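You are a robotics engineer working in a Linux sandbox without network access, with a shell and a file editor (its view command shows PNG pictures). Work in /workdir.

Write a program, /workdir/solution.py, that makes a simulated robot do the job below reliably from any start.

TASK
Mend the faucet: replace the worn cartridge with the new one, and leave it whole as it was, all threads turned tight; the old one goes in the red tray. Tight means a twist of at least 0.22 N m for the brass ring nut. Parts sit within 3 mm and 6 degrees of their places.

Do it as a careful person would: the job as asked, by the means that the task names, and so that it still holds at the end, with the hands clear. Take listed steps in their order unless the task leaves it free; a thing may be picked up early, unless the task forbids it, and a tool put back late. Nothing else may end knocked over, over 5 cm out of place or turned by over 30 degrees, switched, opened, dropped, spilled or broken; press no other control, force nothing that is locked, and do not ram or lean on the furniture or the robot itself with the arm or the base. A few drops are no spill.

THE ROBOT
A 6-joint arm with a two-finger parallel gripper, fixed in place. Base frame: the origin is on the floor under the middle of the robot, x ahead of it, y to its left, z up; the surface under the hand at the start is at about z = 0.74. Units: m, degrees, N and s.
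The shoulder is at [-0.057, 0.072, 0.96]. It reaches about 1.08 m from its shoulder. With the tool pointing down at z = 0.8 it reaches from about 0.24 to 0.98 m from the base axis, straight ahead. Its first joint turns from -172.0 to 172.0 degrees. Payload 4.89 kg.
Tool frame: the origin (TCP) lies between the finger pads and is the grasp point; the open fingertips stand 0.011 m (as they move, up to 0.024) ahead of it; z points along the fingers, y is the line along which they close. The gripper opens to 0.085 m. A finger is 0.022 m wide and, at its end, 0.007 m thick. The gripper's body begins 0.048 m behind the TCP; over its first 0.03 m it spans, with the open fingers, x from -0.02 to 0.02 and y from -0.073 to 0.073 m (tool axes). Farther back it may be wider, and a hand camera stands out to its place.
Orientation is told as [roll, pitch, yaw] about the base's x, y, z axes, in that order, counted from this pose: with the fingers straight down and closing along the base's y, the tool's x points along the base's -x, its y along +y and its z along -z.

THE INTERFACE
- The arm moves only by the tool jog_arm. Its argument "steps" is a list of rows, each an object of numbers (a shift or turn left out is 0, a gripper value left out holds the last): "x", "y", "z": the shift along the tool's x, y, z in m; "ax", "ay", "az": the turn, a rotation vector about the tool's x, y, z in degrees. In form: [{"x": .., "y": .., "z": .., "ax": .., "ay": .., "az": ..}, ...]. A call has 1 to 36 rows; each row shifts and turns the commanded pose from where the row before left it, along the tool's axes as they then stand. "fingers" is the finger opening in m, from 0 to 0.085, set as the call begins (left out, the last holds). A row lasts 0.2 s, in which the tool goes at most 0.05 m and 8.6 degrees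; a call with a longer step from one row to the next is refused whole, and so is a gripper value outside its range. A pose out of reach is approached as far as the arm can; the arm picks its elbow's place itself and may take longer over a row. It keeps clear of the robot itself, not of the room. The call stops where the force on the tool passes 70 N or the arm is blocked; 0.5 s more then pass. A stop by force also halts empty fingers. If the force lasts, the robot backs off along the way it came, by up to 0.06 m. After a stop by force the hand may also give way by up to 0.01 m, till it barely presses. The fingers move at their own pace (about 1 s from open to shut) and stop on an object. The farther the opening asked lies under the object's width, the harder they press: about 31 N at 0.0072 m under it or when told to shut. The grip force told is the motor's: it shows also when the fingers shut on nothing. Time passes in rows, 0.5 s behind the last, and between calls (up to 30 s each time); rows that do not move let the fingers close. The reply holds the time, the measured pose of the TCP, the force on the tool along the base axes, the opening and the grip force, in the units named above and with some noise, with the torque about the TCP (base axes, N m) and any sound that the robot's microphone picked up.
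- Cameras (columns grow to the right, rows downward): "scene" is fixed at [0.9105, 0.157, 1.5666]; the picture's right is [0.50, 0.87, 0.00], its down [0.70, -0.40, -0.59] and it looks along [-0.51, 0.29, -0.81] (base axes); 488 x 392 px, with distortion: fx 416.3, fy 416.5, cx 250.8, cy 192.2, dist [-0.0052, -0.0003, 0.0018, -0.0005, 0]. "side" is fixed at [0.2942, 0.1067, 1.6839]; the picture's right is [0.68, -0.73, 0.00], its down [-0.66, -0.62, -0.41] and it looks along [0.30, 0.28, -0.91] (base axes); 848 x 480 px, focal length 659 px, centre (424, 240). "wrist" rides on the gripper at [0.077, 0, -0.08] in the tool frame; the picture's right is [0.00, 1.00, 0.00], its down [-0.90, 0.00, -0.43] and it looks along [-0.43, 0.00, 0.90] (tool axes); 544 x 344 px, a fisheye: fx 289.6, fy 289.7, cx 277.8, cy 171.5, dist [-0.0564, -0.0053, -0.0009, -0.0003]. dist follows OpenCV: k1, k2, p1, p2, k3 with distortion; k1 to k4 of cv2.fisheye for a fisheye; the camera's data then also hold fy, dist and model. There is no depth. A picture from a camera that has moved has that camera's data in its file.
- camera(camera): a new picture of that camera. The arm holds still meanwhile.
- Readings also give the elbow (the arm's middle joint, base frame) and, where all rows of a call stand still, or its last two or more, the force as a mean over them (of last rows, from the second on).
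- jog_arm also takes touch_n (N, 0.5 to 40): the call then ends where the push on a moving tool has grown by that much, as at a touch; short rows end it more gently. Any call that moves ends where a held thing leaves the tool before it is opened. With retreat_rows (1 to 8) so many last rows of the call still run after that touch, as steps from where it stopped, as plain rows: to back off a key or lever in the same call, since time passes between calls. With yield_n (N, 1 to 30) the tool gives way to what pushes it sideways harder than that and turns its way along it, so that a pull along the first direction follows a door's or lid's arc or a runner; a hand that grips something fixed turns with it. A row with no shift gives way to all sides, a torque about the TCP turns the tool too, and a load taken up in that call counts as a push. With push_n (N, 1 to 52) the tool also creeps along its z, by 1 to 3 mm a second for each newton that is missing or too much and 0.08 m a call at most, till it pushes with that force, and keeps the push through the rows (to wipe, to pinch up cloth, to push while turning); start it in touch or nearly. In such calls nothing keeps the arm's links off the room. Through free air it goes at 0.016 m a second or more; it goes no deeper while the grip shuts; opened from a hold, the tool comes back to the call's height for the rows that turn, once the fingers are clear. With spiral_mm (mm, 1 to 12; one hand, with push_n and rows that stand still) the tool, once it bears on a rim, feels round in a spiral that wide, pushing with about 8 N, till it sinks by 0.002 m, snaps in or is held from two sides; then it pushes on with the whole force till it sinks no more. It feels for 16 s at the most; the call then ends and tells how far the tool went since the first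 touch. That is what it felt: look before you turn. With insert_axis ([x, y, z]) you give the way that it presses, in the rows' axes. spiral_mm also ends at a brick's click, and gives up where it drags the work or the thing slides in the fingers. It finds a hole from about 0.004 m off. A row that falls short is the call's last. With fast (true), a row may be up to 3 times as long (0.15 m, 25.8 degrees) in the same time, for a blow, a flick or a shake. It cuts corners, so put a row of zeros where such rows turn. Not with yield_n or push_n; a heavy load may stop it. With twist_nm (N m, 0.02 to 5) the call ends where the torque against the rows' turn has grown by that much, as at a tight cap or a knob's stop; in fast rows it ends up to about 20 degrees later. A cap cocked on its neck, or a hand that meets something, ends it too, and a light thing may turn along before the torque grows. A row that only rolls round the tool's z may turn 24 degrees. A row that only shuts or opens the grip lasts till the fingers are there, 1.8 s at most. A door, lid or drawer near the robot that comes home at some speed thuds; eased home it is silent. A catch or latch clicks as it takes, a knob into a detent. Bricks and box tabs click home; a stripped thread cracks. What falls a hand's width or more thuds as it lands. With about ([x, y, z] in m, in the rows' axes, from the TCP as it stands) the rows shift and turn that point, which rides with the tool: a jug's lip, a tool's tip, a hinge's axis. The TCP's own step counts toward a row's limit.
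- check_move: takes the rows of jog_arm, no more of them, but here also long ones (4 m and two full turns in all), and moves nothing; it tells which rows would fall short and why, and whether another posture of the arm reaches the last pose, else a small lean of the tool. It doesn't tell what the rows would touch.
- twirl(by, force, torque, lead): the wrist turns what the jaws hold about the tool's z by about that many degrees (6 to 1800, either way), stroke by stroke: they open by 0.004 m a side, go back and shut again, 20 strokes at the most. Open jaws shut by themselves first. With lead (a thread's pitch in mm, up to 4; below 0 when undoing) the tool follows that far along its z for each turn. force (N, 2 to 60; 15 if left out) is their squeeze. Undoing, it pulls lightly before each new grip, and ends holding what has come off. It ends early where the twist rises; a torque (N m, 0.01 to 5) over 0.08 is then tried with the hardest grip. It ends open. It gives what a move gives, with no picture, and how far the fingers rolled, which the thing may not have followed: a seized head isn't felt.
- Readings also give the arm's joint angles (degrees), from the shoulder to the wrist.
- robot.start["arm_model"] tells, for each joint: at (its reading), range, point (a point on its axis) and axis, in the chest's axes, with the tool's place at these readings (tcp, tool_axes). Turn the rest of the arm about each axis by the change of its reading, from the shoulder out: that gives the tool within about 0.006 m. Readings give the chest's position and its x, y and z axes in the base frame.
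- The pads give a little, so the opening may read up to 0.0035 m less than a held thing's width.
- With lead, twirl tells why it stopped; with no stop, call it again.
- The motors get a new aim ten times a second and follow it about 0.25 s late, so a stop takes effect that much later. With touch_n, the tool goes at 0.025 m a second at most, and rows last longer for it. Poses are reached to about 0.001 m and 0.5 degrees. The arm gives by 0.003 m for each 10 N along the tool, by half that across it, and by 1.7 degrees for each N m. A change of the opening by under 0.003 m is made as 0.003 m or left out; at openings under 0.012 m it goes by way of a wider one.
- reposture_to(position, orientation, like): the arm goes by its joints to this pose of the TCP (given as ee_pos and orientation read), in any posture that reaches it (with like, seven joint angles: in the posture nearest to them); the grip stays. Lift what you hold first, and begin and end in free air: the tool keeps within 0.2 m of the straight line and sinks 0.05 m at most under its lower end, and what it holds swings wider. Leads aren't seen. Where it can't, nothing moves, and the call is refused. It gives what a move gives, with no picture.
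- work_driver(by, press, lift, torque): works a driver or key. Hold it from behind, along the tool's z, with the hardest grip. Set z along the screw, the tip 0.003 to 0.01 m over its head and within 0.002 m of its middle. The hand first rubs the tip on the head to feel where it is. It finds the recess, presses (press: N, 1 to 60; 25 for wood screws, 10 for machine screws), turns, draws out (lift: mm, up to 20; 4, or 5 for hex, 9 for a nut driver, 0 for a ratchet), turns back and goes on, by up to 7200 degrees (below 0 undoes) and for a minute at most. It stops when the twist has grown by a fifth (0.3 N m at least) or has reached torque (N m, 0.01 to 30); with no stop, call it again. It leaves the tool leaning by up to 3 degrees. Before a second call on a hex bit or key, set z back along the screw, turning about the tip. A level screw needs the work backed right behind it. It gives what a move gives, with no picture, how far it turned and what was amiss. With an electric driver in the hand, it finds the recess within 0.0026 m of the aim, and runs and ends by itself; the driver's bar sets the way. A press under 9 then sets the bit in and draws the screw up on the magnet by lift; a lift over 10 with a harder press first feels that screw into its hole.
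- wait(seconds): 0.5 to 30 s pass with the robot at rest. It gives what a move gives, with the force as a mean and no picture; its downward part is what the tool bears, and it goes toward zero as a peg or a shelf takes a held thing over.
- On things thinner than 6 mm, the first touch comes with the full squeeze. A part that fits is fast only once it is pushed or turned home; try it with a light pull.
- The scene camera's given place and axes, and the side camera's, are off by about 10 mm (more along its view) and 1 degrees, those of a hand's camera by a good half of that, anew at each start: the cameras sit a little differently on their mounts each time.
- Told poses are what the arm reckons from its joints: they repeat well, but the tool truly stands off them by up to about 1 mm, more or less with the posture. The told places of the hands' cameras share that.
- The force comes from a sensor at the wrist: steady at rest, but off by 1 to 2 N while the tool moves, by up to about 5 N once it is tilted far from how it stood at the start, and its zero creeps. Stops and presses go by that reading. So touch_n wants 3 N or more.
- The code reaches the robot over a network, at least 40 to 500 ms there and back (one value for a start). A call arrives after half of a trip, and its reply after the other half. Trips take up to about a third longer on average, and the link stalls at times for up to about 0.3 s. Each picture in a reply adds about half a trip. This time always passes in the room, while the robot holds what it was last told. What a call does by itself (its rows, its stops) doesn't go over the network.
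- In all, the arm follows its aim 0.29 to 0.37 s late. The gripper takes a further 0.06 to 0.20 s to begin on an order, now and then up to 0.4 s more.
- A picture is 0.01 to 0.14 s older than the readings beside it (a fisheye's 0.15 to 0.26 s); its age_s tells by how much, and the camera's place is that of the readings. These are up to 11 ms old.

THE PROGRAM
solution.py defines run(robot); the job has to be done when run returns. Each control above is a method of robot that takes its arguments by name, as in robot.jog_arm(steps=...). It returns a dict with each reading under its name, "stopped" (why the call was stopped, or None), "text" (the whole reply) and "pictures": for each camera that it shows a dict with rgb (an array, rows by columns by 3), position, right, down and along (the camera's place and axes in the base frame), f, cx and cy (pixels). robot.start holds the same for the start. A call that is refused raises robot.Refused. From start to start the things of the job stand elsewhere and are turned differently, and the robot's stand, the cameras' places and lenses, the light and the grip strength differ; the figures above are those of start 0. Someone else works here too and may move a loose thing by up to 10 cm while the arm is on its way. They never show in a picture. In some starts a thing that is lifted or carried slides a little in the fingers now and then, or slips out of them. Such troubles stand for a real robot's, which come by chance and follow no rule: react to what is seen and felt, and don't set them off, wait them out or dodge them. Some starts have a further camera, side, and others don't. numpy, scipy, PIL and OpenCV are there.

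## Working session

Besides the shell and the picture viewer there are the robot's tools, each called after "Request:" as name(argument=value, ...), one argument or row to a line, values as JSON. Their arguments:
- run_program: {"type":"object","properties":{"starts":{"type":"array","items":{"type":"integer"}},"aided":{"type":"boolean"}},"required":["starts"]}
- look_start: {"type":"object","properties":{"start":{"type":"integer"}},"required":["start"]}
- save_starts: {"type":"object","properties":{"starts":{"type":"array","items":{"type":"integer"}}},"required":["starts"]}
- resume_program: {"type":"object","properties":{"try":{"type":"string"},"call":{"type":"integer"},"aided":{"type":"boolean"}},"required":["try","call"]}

Start 0 reads:
t: 0.0
ee_pos: [0.1691, 0.432, 1.0571]
orientation: [0.0, 0.0, 0.0]
ft_force: [0.0, 0.0, 0.0]
ft_torque: [0.0, 0.0, 0.0]
finger_gap: 0.0851
grip_force: 0.1
joint angles: [58.3, -7.9, 0.0, 110.0, 102.1, 90.0, 58.4]
elbow: [0.0232, -0.046, 1.3809]
chest position: [0.0001, -0.0002, 0.9601]
chest axes: [[1.0, 0.0, 0.0], [0.0, 1.0, 0.0], [0.0, 0.0, 1.0]]
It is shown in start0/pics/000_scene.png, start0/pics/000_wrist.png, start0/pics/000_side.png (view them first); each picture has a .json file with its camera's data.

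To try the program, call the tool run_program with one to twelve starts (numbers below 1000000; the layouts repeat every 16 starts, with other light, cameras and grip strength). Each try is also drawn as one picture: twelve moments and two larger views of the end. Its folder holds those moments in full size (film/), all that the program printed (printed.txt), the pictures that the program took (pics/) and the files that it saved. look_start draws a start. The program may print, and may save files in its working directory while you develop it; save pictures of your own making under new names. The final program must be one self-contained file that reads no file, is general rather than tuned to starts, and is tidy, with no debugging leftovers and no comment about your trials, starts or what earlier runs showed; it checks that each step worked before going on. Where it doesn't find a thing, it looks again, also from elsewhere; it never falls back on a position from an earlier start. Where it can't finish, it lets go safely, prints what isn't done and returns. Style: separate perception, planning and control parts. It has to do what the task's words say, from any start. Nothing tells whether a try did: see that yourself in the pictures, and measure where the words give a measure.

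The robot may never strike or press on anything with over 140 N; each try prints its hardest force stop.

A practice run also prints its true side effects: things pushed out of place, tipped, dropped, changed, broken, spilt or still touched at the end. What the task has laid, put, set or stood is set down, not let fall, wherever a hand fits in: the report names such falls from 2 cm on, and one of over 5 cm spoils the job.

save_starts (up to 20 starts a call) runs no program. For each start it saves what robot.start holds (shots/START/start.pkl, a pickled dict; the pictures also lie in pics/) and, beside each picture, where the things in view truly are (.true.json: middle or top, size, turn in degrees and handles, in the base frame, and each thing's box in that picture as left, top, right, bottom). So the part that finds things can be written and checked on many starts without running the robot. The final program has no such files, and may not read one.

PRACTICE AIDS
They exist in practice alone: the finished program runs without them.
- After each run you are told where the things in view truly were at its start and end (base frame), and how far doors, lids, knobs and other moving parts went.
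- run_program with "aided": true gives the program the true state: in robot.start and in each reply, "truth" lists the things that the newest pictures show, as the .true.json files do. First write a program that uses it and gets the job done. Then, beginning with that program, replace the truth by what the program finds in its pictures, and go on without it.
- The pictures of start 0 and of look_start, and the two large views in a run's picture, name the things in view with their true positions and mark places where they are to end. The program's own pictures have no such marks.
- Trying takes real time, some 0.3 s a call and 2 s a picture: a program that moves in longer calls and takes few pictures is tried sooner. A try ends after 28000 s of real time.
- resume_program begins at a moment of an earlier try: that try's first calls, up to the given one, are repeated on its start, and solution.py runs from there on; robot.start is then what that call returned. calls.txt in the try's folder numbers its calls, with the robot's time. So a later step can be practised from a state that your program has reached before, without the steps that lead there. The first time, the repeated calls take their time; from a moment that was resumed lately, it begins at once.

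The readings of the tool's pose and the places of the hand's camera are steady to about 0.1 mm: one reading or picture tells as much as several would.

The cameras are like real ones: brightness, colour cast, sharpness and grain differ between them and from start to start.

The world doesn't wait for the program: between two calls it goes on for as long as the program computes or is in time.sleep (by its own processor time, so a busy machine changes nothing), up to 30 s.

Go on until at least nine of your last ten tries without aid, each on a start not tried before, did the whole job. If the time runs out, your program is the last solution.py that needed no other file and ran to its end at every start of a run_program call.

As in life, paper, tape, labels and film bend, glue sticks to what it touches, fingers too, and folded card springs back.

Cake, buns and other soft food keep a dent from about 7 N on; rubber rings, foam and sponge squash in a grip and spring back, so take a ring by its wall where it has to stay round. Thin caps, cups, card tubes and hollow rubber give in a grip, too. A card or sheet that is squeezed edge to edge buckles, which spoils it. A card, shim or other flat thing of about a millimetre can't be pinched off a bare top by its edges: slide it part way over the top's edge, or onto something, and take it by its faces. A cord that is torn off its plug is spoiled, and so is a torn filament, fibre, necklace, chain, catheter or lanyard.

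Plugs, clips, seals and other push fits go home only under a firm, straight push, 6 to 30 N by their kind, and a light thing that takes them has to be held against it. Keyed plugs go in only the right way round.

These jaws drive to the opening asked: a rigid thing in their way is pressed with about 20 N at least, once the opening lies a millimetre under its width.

```bash
cd /workdir; ls -laR . | head -60; nproc; free -g; python3 -V; python3 -c "import cv2, numpy, scipy; print(cv2.__version__, numpy.__version__, scipy.__version__)"; pip list 2>/dev/null
```

```text
.:
total 16
drwxr-xr-x  4 agent agent 4096 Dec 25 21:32 .
drwxr-xr-x 22 root  root  4096 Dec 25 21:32 ..
drwxr-xr-x  2 agent agent 4096 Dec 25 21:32 pics
drwxr-xr-x  3 agent agent 4096 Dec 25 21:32 start0

./pics:
total 8
drwxr-xr-x 2 agent agent 4096 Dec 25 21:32 .
drwxr-xr-x 4 agent agent 4096 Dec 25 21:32 ..

./start0:
total 12
drwxr-xr-x 3 agent agent 4096 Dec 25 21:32 .
drwxr-xr-x 4 agent agent 4096 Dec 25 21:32 ..
drwxr-xr-x 2 agent agent 4096 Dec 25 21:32 pics

./start0/pics:
total 1224
drwxr-xr-x 2 agent agent   4096 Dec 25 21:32 .
drwxr-xr-x 3 agent agent   4096 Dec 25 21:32 ..
-rw-r--r-- 1 agent agent    276 Jan  1  1970 000_scene.json
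-rw-r--r-- 1 agent agent 303321 Jan  1  1970 000_scene.png
-rw-r--r-- 1 agent agent    198 Jan  1  1970 000_side.json
-rw-r--r-- 1 agent agent 648452 Jan  1  1970 000_side.png
-rw-r--r-- 1 agent agent    274 Jan  1  1970 000_wrist.json
-rw-r--r-- 1 agent agent 272900 Jan  1  1970 000_wrist.png
2
               total        used        free      shared  buff/cache   available
Mem:               3           0           3           0           0           3
Swap:              0           0           0
Python 3.13.15
4.12.0 2.3.5 1.16.1
```

View /workdir/start0/pics/000_scene.png

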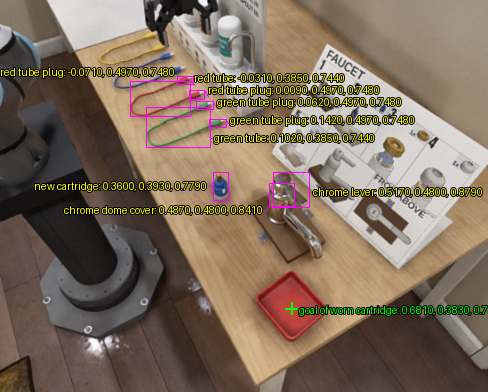

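View /workdir/start0/pics/000_wrist.png

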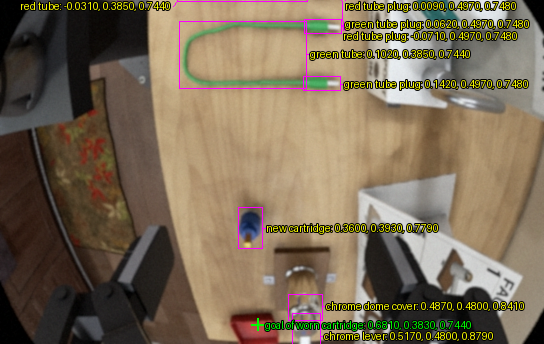

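View /workdir/start0/pics/000_side.png

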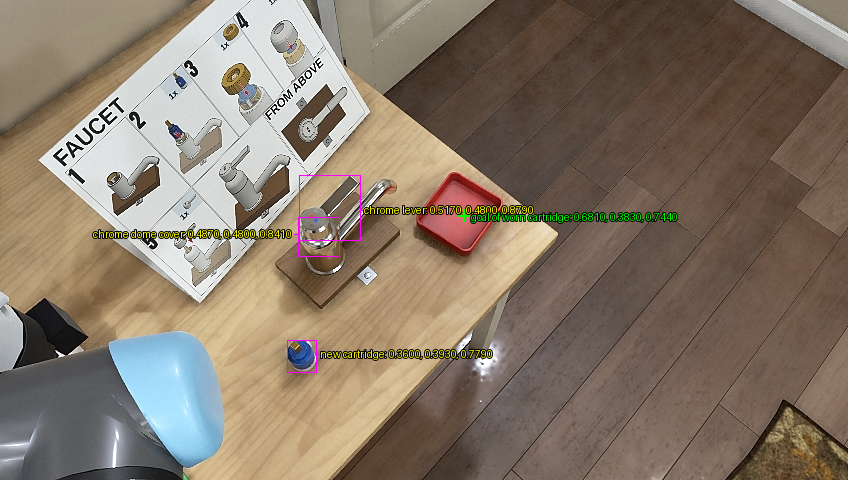

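Request:
save_starts(
  starts=[0,1,2,3,4,5,6,7,8,9,10,11,12,13,14,15],
)

```text
shots/0: start.pkl, pics/000_scene.true.json, pics/000_wrist.true.json, pics/000_side.true.json
shots/1: start.pkl, pics/000_scene.true.json, pics/000_wrist.true.json, pics/000_side.true.json
shots/2: start.pkl, pics/000_scene.true.json, pics/000_wrist.true.json, pics/000_side.true.json
shots/3: start.pkl, pics/000_scene.true.json, pics/000_wrist.true.json, pics/000_side.true.json
shots/4: start.pkl, pics/000_scene.true.json, pics/000_wrist.true.json, pics/000_side.true.json
shots/5: start.pkl, pics/000_scene.true.json, pics/000_wrist.true.json, pics/000_side.true.json
shots/6: start.pkl, pics/000_scene.true.json, pics/000_wrist.true.json, pics/000_side.true.json
shots/7: start.pkl, pics/000_scene.true.json, pics/000_wrist.true.json, pics/000_side.true.json
shots/8: start.pkl, pics/000_scene.true.json, pics/000_wrist.true.json, pics/000_side.true.json
shots/9: start.pkl, pics/000_scene.true.json, pics/000_wrist.true.json, pics/000_side.true.json
shots/10: start.pkl, pics/000_scene.true.json, pics/000_wrist.true.json, pics/000_side.true.json
shots/11: start.pkl, pics/000_scene.true.json, pics/000_wrist.true.json, pics/000_side.true.json
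shots/12: start.pkl, pics/000_scene.true.json, pics/000_wrist.true.json, pics/000_side.true.json
shots/13: start.pkl, pics/000_scene.true.json, pics/000_wrist.true.json, pics/000_side.true.json
shots/14: start.pkl, pics/000_scene.true.json, pics/000_wrist.true.json, pics/000_side.true.json
shots/15: start.pkl, pics/000_scene.true.json, pics/000_wrist.true.json, pics/000_side.true.json
```

```bash
cd /workdir; cat start0/pics/*.json; ls -R shots | head -40
```

```text
{"position": [0.9105, 0.157, 1.5666], "right": [0.4963, 0.8682, 0.0], "down": [0.6999, -0.4001, -0.5917], "along": [-0.5137, 0.2936, -0.8061], "f": 416.3, "cx": 250.8, "cy": 192.2, "fy": 416.5, "dist": [-0.0052, -0.0003, 0.0018, -0.0005, 0], "model": "radial", "age_s": 0.084}{"position": [0.2942, 0.1067, 1.6839], "right": [0.6827, -0.7307, 0.0], "down": [-0.6649, -0.6211, -0.4149], "along": [0.3032, 0.2833, -0.9099], "f": 659.4, "cx": 424.0, "cy": 240.0, "age_s": 0.066}{"position": [0.0924, 0.4324, 1.1365], "right": [0.0005, 1.0, 0.0012], "down": [0.9031, -0.0009, 0.4294], "along": [0.4294, 0.0008, -0.9031], "f": 289.6, "cx": 277.8, "cy": 171.5, "fy": 289.7, "dist": [-0.0564, -0.0053, -0.0009, -0.0003], "model": "fisheye", "age_s": 0.203}shots:
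0
1
10
11
12
13
14
15
2
3
4
5
6
7
8
9

shots/0:
pics
start.pkl

shots/0/pics:
000_scene.json
000_scene.png
000_scene.true.json
000_side.json
000_side.png
000_side.true.json
000_wrist.json
000_wrist.png
000_wrist.true.json

shots/1:
pics
start.pkl

shots/1/pics:
000_scene.json
000_scene.png
```

```bash
cd /workdir; cat shots/0/pics/000_side.true.json; echo; python3 -c "
import pickle
d=pickle.load(open('shots/0/start.pkl','rb'))
for k,v in d.items():
    if k=='pictures':
        for c,p in v.items(): print(c,{a:(b.shape if hasattr(b,'shape') else b) for a,b in p.items()})
    else: print(k,':',v)
"
```

```text
{"time_s": 0.0, "things": [{"name": "new cartridge", "centre": [0.36, 0.393, 0.779], "size": [0.035, 0.037, 0.078], "yaw": 92.0, "tilt": 0, "foot_top_z": [0.74, 0.818], "box": [287, 340, 316, 372]}, {"name": "chrome dome cover", "centre": [0.487, 0.48, 0.841], "size": [0.053, 0.053, 0.031], "yaw": 0.0, "tilt": 0, "foot_top_z": [0.826, 0.857], "box": [298, 217, 339, 256]}, {"name": "chrome lever", "centre": [0.517, 0.48, 0.879], "size": [0.1, 0.04, 0.036], "yaw": 0.0, "tilt": 0, "foot_top_z": [0.861, 0.897], "box": [299, 175, 360, 240]}, {"name": "red tray", "top": [0.681, 0.383, 0.744], "size": [0.104, 0.094], "yaw": 8.0}, {"name": "green tube plug", "centre": [0.142, 0.497, 0.748], "size": [0.016, 0.016, 0.049], "yaw": 0.0, "tilt": 90, "foot_top_z": [0.74, 0.756]}, {"name": "green tube", "centre": [0.102, 0.385, 0.744], "corners": [[0.074, 0.318, 0.743], [0.131, 0.318, 0.743], [0.142, 0.475, 0.748], [0.062, 0.475, 0.748]], "top_z": 0.748}, {"name": "green tube plug", "centre": [0.062, 0.497, 0.748], "size": [0.016, 0.016, 0.049], "yaw": 0.0, "tilt": 90, "foot_top_z": [0.74, 0.756]}, {"name": "red tube plug", "centre": [0.009, 0.497, 0.748], "size": [0.016, 0.016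, 0.049], "yaw": 0.0, "tilt": 90, "foot_top_z": [0.74, 0.756]}, {"name": "red tube", "centre": [-0.031, 0.385, 0.744], "corners": [[-0.056, 0.321, 0.743], [0.002, 0.324, 0.743], [0.009, 0.475, 0.748], [-0.071, 0.475, 0.748]], "top_z": 0.748}, {"name": "red tube plug", "centre": [-0.071, 0.497, 0.748], "size": [0.016, 0.016, 0.049], "yaw": 0.0, "tilt": 90, "foot_top_z": [0.74, 0.756]}]}
stopped : None
text : t: 0.0
ee_pos: [0.1691, 0.432, 1.0571]
orientation: [0.0, 0.0, 0.0]
ft_force: [0.0, 0.0, 0.0]
ft_torque: [0.0, 0.0, 0.0]
finger_gap: 0.0851
grip_force: 0.1
joint angles: [58.3, -7.9, 0.0, 110.0, 102.1, 90.0, 58.4]
elbow: [0.0232, -0.046, 1.3809]
chest position: [0.0001, -0.0002, 0.9601]
chest axes: [[1.0, 0.0, 0.0], [0.0, 1.0, 0.0], [0.0, 0.0, 1.0]]
t : 0.0
ee_pos : [0.1691, 0.432, 1.0571]
orientation : [0.0, 0.0, 0.0]
ft_force : [0.0, 0.0, 0.0]
ft_torque : [0.0, 0.0, 0.0]
finger_gap : 0.0851
grip_force : 0.1
joint angles : [58.3, -7.9, 0.0, 110.0, 102.1, 90.0, 58.4]
elbow : [0.0232, -0.046, 1.3809]
chest position : [0.0001, -0.0002, 0.9601]
chest axes : [[1.0, 0.0, 0.0], [0.0, 1.0, 0.0], [0.0, 0.0, 1.0]]
scene {'position': (3,), 'right': (3,), 'down': (3,), 'along': (3,), 'f': 416.3, 'cx': 250.8, 'cy': 192.2, 'fy': 416.5, 'dist': (5,), 'model': 'radial', 'age_s': 0.084, 'rgb': (392, 488, 3)}
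wrist {'position': (3,), 'right': (3,), 'down': (3,), 'along': (3,), 'f': 289.6, 'cx': 277.8, 'cy': 171.5, 'fy': 289.7, 'dist': (4,), 'model': 'fisheye', 'age_s': 0.203, 'rgb': (344, 544, 3)}
side {'position': (3,), 'right': (3,), 'down': (3,), 'along': (3,), 'f': 659.4, 'cx': 424.0, 'cy': 240.0, 'age_s': 0.066, 'rgb': (480, 848, 3)}
arm_model : {'at': [58.32, -7.92, 0.0, 109.98, 102.11, 90.0, 58.36], 'range': [[-170.0, 170.0], [-95.0, 112.0], [0.0, 0.0], [2.0, 164.0], [-66.0, 273.0], [-170.0, 170.0], [-175.0, 175.0]], 'point': [[0.06, 0.0, 0.0], [-0.0574, 0.0725, 0.0], [-0.0574, 0.0725, 0.0], [0.0233, -0.0462, 0.4209], [0.2246, 0.2801, 0.339], [0.1165, 0.3468, 0.339], [0.1691, 0.4319, 0.2391]], 'axis': [[0.0, 0.0, 1.0], [-0.851, 0.5251, 0.0], [0.0, 0.0, 0.0], [-0.851, 0.5251, 0.0], [0.851, -0.5251, 0.0], [-0.5251, -0.851, -0.0008], [0.0005, 0.0007, -1.0]], 'slides': [False, False, False, False, False, False, False], 'tcp': [0.1691, 0.432, 0.0971], 'tool_axes': [[-1.0, 0.0007, -0.0005], [0.0007, 1.0, 0.0007], [0.0005, 0.0007, -1.0]]}
```

```bash
cd /workdir; python3 -c "
import pickle,json,glob
for s in range(16):
    d=pickle.load(open(f'shots/{s}/start.pkl','rb'))
    print('==',s,d['ee_pos'],d['orientation'],{c:p['rgb'].shape for c,p in d['pictures'].items()})
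    T={}
    for f in glob.glob(f'shots/{s}/pics/*.true.json'):
        j=json.load(open(f))
        L=j if isinstance(j,list) else j.get('things',j)
        for t in L: T[t['name']]=t
    for n,t in T.items():
        if 'tube' in n: continue
        print('  ',{k:v for k,v in t.items() if k!='box'})
"
```

```text
== 0 [0.1691, 0.432, 1.0571] [0.0, 0.0, 0.0] {'scene': (392, 488, 3), 'wrist': (344, 544, 3), 'side': (480, 848, 3)}
   {'name': 'new cartridge', 'centre': [0.36, 0.393, 0.779], 'size': [0.035, 0.037, 0.078], 'yaw': 92.0, 'tilt': 0, 'foot_top_z': [0.74, 0.818]}
   {'name': 'chrome dome cover', 'centre': [0.487, 0.48, 0.841], 'size': [0.053, 0.053, 0.031], 'yaw': 0.0, 'tilt': 0, 'foot_top_z': [0.826, 0.857]}
   {'name': 'chrome lever', 'centre': [0.517, 0.48, 0.879], 'size': [0.1, 0.04, 0.036], 'yaw': 0.0, 'tilt': 0, 'foot_top_z': [0.861, 0.897]}
   {'name': 'red tray', 'top': [0.681, 0.383, 0.744], 'size': [0.104, 0.094], 'yaw': 8.0}
== 1 [0.523, 0.2012, 1.0943] [0.0, 0.0, -0.1] {'scene': (392, 488, 3), 'wrist': (344, 544, 3), 'side': (480, 848, 3)}
   {'name': 'new cartridge', 'centre': [0.418, 0.548, 0.779], 'size': [0.035, 0.037, 0.078], 'yaw': 148.0, 'tilt': 0, 'foot_top_z': [0.74, 0.818]}
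   {'name': 'chrome dome cover', 'centre': [0.637, 0.63, 0.841], 'size': [0.053, 0.053, 0.031], 'yaw': 0.0, 'tilt': 0, 'foot_top_z': [0.826, 0.857]}
   {'name': 'chrome lever', 'centre': [0.667, 0.63, 0.879], 'size': [0.1, 0.04, 0.036], 'yaw': 0.0, 'tilt': 0, 'foot_top_z': [0.861, 0.897]}
   {'name': 'red tray', 'top': [0.73, 0.482, 0.744], 'size': [0.104, 0.094], 'yaw': -2.0}
== 2 [0.5592, -0.04, 1.0626] [0.0, 0.0, 0.1] {'scene': (392, 488, 3), 'wrist': (344, 544, 3), 'side': (480, 848, 3)}
   {'name': 'new cartridge', 'centre': [0.393, 0.53, 0.779], 'size': [0.035, 0.037, 0.078], 'yaw': -161.0, 'tilt': 0, 'foot_top_z': [0.74, 0.818]}
   {'name': 'chrome dome cover', 'centre': [0.587, 0.53, 0.841], 'size': [0.053, 0.053, 0.031], 'yaw': 0.0, 'tilt': 0, 'foot_top_z': [0.826, 0.857]}
   {'name': 'chrome lever', 'centre': [0.617, 0.53, 0.879], 'size': [0.1, 0.04, 0.036], 'yaw': 0.0, 'tilt': 0, 'foot_top_z': [0.861, 0.897]}
   {'name': 'red tray', 'top': [0.742, 0.399, 0.744], 'size': [0.104, 0.094], 'yaw': -14.0}
== 3 [0.1218, 0.4277, 1.0827] [0.0, 0.0, 0.1] {'scene': (392, 488, 3), 'wrist': (344, 544, 3), 'side': (480, 848, 3)}
   {'name': 'new cartridge', 'centre': [0.532, 0.412, 0.779], 'size': [0.035, 0.037, 0.078], 'yaw': 95.0, 'tilt': 0, 'foot_top_z': [0.74, 0.818]}
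   {'name': 'chrome dome cover', 'centre': [0.587, 0.53, 0.841], 'size': [0.053, 0.053, 0.031], 'yaw': 0.0, 'tilt': 0, 'foot_top_z': [0.826, 0.857]}
   {'name': 'chrome lever', 'centre': [0.617, 0.53, 0.879], 'size': [0.1, 0.04, 0.036], 'yaw': 0.0, 'tilt': 0, 'foot_top_z': [0.861, 0.897]}
   {'name': 'red tray', 'top': [0.764, 0.452, 0.744], 'size': [0.104, 0.094], 'yaw': -6.0}
== 4 [0.2913, 0.3927, 1.0867] [0.0, 0.0, 0.0] {'scene': (392, 488, 3), 'wrist': (344, 544, 3), 'side': (480, 848, 3)}
   {'name': 'new cartridge', 'centre': [0.445, 0.463, 0.779], 'size': [0.035, 0.037, 0.078], 'yaw': -20.0, 'tilt': 0, 'foot_top_z': [0.74, 0.818]}
   {'name': 'chrome dome cover', 'centre': [0.637, 0.58, 0.841], 'size': [0.053, 0.053, 0.031], 'yaw': 0.0, 'tilt': 0, 'foot_top_z': [0.826, 0.857]}
   {'name': 'chrome lever', 'centre': [0.667, 0.58, 0.879], 'size': [0.1, 0.04, 0.036], 'yaw': 0.0, 'tilt': 0, 'foot_top_z': [0.861, 0.897]}
   {'name': 'red tray', 'top': [0.816, 0.471, 0.744], 'size': [0.104, 0.094], 'yaw': -35.0}
== 5 [0.2273, 0.5419, 1.0474] [0.0, 0.0, 0.0] {'scene': (392, 488, 3), 'wrist': (344, 544, 3), 'side': (480, 848, 3)}
   {'name': 'new cartridge', 'centre': [0.496, 0.393, 0.779], 'size': [0.035, 0.037, 0.078], 'yaw': -29.0, 'tilt': 0, 'foot_top_z': [0.74, 0.818]}
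   {'name': 'chrome dome cover', 'centre': [0.637, 0.53, 0.841], 'size': [0.053, 0.053, 0.031], 'yaw': 0.0, 'tilt': 0, 'foot_top_z': [0.826, 0.857]}
   {'name': 'chrome lever', 'centre': [0.667, 0.53, 0.879], 'size': [0.1, 0.04, 0.036], 'yaw': 0.0, 'tilt': 0, 'foot_top_z': [0.861, 0.897]}
   {'name': 'red tray', 'top': [0.831, 0.453, 0.744], 'size': [0.104, 0.094], 'yaw': 7.0}
== 6 [0.5306, 0.1807, 1.0763] [0.0, 0.0, 0.0] {'scene': (392, 488, 3), 'wrist': (344, 544, 3), 'side': (480, 848, 3)}
   {'name': 'new cartridge', 'centre': [0.422, 0.505, 0.779], 'size': [0.035, 0.037, 0.078], 'yaw': 133.0, 'tilt': 0, 'foot_top_z': [0.74, 0.818]}
   {'name': 'chrome dome cover', 'centre': [0.537, 0.53, 0.841], 'size': [0.053, 0.053, 0.031], 'yaw': 0.0, 'tilt': 0, 'foot_top_z': [0.826, 0.857]}
   {'name': 'chrome lever', 'centre': [0.567, 0.53, 0.879], 'size': [0.1, 0.04, 0.036], 'yaw': 0.0, 'tilt': 0, 'foot_top_z': [0.861, 0.897]}
   {'name': 'red tray', 'centre': [0.718, 0.389, 0.754], 'size': [0.11, 0.1, 0.028], 'yaw': -26.0, 'tilt': 0, 'foot_top_z': [0.74, 0.768]}
== 7 [0.0298, 0.5081, 1.0469] [0.0, 0.0, -0.1] {'scene': (392, 488, 3), 'wrist': (344, 544, 3), 'side': (480, 848, 3)}
   {'name': 'new cartridge', 'centre': [0.441, 0.679, 0.779], 'size': [0.035, 0.037, 0.078], 'yaw': -67.0, 'tilt': 0, 'foot_top_z': [0.74, 0.818]}
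   {'name': 'chrome dome cover', 'centre': [0.587, 0.68, 0.841], 'size': [0.053, 0.053, 0.031], 'yaw': 0.0, 'tilt': 0, 'foot_top_z': [0.826, 0.857]}
   {'name': 'chrome lever', 'centre': [0.617, 0.68, 0.879], 'size': [0.1, 0.04, 0.036], 'yaw': 0.0, 'tilt': 0, 'foot_top_z': [0.861, 0.897]}
   {'name': 'red tray', 'top': [0.759, 0.55, 0.744], 'size': [0.104, 0.094], 'yaw': -10.0}
== 8 [0.1235, 0.6305, 1.071] [0.1, 0.0, 0.0] {'scene': (392, 488, 3), 'wrist': (344, 544, 3), 'side': (480, 848, 3)}
   {'name': 'new cartridge', 'centre': [0.518, 0.468, 0.779], 'size': [0.035, 0.037, 0.078], 'yaw': -21.0, 'tilt': 0, 'foot_top_z': [0.74, 0.818]}
   {'name': 'chrome dome cover', 'centre': [0.537, 0.63, 0.841], 'size': [0.053, 0.053, 0.031], 'yaw': 0.0, 'tilt': 0, 'foot_top_z': [0.826, 0.857]}
   {'name': 'chrome lever', 'centre': [0.567, 0.63, 0.879], 'size': [0.1, 0.04, 0.036], 'yaw': 0.0, 'tilt': 0, 'foot_top_z': [0.861, 0.897]}
   {'name': 'red tray', 'top': [0.687, 0.484, 0.744], 'size': [0.104, 0.094], 'yaw': 4.0}
== 9 [0.5579, 0.0511, 1.0871] [0.1, -0.1, 0.0] {'scene': (392, 488, 3), 'wrist': (344, 544, 3), 'side': (480, 848, 3)}
   {'name': 'new cartridge', 'centre': [0.471, 0.52, 0.779], 'size': [0.035, 0.037, 0.078], 'yaw': -98.0, 'tilt': 0, 'foot_top_z': [0.74, 0.818]}
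   {'name': 'chrome dome cover', 'centre': [0.637, 0.53, 0.841], 'size': [0.053, 0.053, 0.031], 'yaw': 0.0, 'tilt': 0, 'foot_top_z': [0.826, 0.857]}
   {'name': 'chrome lever', 'centre': [0.667, 0.53, 0.879], 'size': [0.1, 0.04, 0.036], 'yaw': 0.0, 'tilt': 0, 'foot_top_z': [0.861, 0.897]}
   {'name': 'red tray', 'top': [0.831, 0.491, 0.744], 'size': [0.104, 0.094], 'yaw': -10.0}
== 10 [0.3697, 0.2309, 1.061] [0.0, -0.1, -0.1] {'scene': (392, 488, 3), 'wrist': (344, 544, 3), 'side': (480, 848, 3)}
   {'name': 'new cartridge', 'centre': [0.355, 0.428, 0.779], 'size': [0.035, 0.037, 0.078], 'yaw': 20.0, 'tilt': 0, 'foot_top_z': [0.74, 0.818]}
   {'name': 'chrome dome cover', 'centre': [0.487, 0.53, 0.841], 'size': [0.053, 0.053, 0.031], 'yaw': 0.0, 'tilt': 0, 'foot_top_z': [0.826, 0.857]}
   {'name': 'chrome lever', 'centre': [0.517, 0.53, 0.879], 'size': [0.1, 0.04, 0.036], 'yaw': 0.0, 'tilt': 0, 'foot_top_z': [0.861, 0.897]}
   {'name': 'red tray', 'top': [0.671, 0.43, 0.744], 'size': [0.104, 0.094], 'yaw': 14.0}
== 11 [0.5555, 0.0757, 1.0598] [-0.1, -0.1, -0.1] {'scene': (392, 488, 3), 'wrist': (344, 544, 3), 'side': (480, 848, 3)}
   {'name': 'new cartridge', 'centre': [0.367, 0.423, 0.779], 'size': [0.035, 0.037, 0.078], 'yaw': -51.0, 'tilt': 0, 'foot_top_z': [0.74, 0.818]}
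   {'name': 'chrome dome cover', 'centre': [0.487, 0.53, 0.841], 'size': [0.053, 0.053, 0.031], 'yaw': 0.0, 'tilt': 0, 'foot_top_z': [0.826, 0.857]}
   {'name': 'chrome lever', 'centre': [0.517, 0.53, 0.879], 'size': [0.1, 0.04, 0.036], 'yaw': 0.0, 'tilt': 0, 'foot_top_z': [0.861, 0.897]}
   {'name': 'red tray', 'top': [0.606, 0.407, 0.744], 'size': [0.104, 0.094], 'yaw': 12.0}
== 12 [0.1207, 0.5139, 1.1105] [0.0, 0.0, -0.1] {'scene': (392, 488, 3), 'wrist': (344, 544, 3), 'side': (480, 848, 3)}
   {'name': 'new cartridge', 'centre': [0.591, 0.563, 0.779], 'size': [0.035, 0.037, 0.078], 'yaw': 3.0, 'tilt': 0, 'foot_top_z': [0.74, 0.818]}
   {'name': 'chrome dome cover', 'centre': [0.687, 0.48, 0.841], 'size': [0.053, 0.053, 0.031], 'yaw': 0.0, 'tilt': 0, 'foot_top_z': [0.826, 0.857]}
   {'name': 'chrome lever', 'centre': [0.717, 0.48, 0.879], 'size': [0.1, 0.04, 0.036], 'yaw': 0.0, 'tilt': 0, 'foot_top_z': [0.861, 0.897]}
   {'name': 'red tray', 'top': [0.816, 0.339, 0.744], 'size': [0.104, 0.094], 'yaw': -16.0}
== 13 [0.1145, 0.553, 1.098] [0.0, 0.1, -0.1] {'scene': (392, 488, 3), 'wrist': (344, 544, 3), 'side': (480, 848, 3)}
   {'name': 'new cartridge', 'centre': [0.358, 0.403, 0.779], 'size': [0.035, 0.037, 0.078], 'yaw': -56.0, 'tilt': 0, 'foot_top_z': [0.74, 0.818]}
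   {'name': 'chrome dome cover', 'centre': [0.487, 0.53, 0.841], 'size': [0.053, 0.053, 0.031], 'yaw': 0.0, 'tilt': 0, 'foot_top_z': [0.826, 0.857]}
   {'name': 'chrome lever', 'centre': [0.517, 0.53, 0.879], 'size': [0.1, 0.04, 0.036], 'yaw': 0.0, 'tilt': 0, 'foot_top_z': [0.861, 0.897]}
   {'name': 'red tray', 'top': [0.669, 0.407, 0.744], 'size': [0.104, 0.094], 'yaw': -8.0}
== 14 [0.267, 0.3427, 1.1352] [0.0, -0.1, 0.1] {'scene': (392, 488, 3), 'wrist': (344, 544, 3), 'side': (480, 848, 3)}
   {'name': 'new cartridge', 'centre': [0.369, 0.465, 0.779], 'size': [0.035, 0.037, 0.078], 'yaw': -93.0, 'tilt': 0, 'foot_top_z': [0.74, 0.818]}
   {'name': 'chrome dome cover', 'centre': [0.587, 0.58, 0.841], 'size': [0.053, 0.053, 0.031], 'yaw': 0.0, 'tilt': 0, 'foot_top_z': [0.826, 0.857]}
   {'name': 'chrome lever', 'centre': [0.617, 0.58, 0.879], 'size': [0.1, 0.04, 0.036], 'yaw': 0.0, 'tilt': 0, 'foot_top_z': [0.861, 0.897]}
   {'name': 'red tray', 'top': [0.776, 0.435, 0.744], 'size': [0.104, 0.094], 'yaw': 0.0}
== 15 [0.2578, 0.5356, 1.0648] [0.0, 0.0, -0.1] {'scene': (392, 488, 3), 'wrist': (344, 544, 3), 'side': (480, 848, 3)}
   {'name': 'new cartridge', 'centre': [0.422, 0.75, 0.779], 'size': [0.035, 0.037, 0.078], 'yaw': -26.0, 'tilt': 0, 'foot_top_z': [0.74, 0.818]}
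   {'name': 'chrome dome cover', 'centre': [0.537, 0.63, 0.841], 'size': [0.053, 0.053, 0.031], 'yaw': 0.0, 'tilt': 0, 'foot_top_z': [0.826, 0.857]}
   {'name': 'chrome lever', 'centre': [0.567, 0.63, 0.879], 'size': [0.1, 0.04, 0.036], 'yaw': 0.0, 'tilt': 0, 'foot_top_z': [0.861, 0.897]}
   {'name': 'red tray', 'top': [0.636, 0.501, 0.744], 'size': [0.104, 0.094], 'yaw': -9.0}
```

```bash
cd /workdir; mkdir -p tmp; python3 -c "
from PIL import Image
for cam,cols,sc in (('scene',4,1),('side',4,0.6),('wrist',4,0.9)):
    ims=[Image.open(f'shots/{s}/pics/000_{cam}.png') for s in range(16)]
    w,h=[int(v*sc) for v in ims[0].size]
    M=Image.new('RGB',(w*cols,h*4))
    for i,im in enumerate(ims): M.paste(im.resize((w,h),Image.LANCZOS),((i%cols)*w,(i//cols)*h))
    M.save(f'tmp/all_{cam}.png')
im=Image.open('shots/0/pics/000_side.png').crop((30,0,430,390)).resize((1600,1560),Image.LANCZOS); im.save('tmp/card0.png')
"
```

```text
(no output)
```

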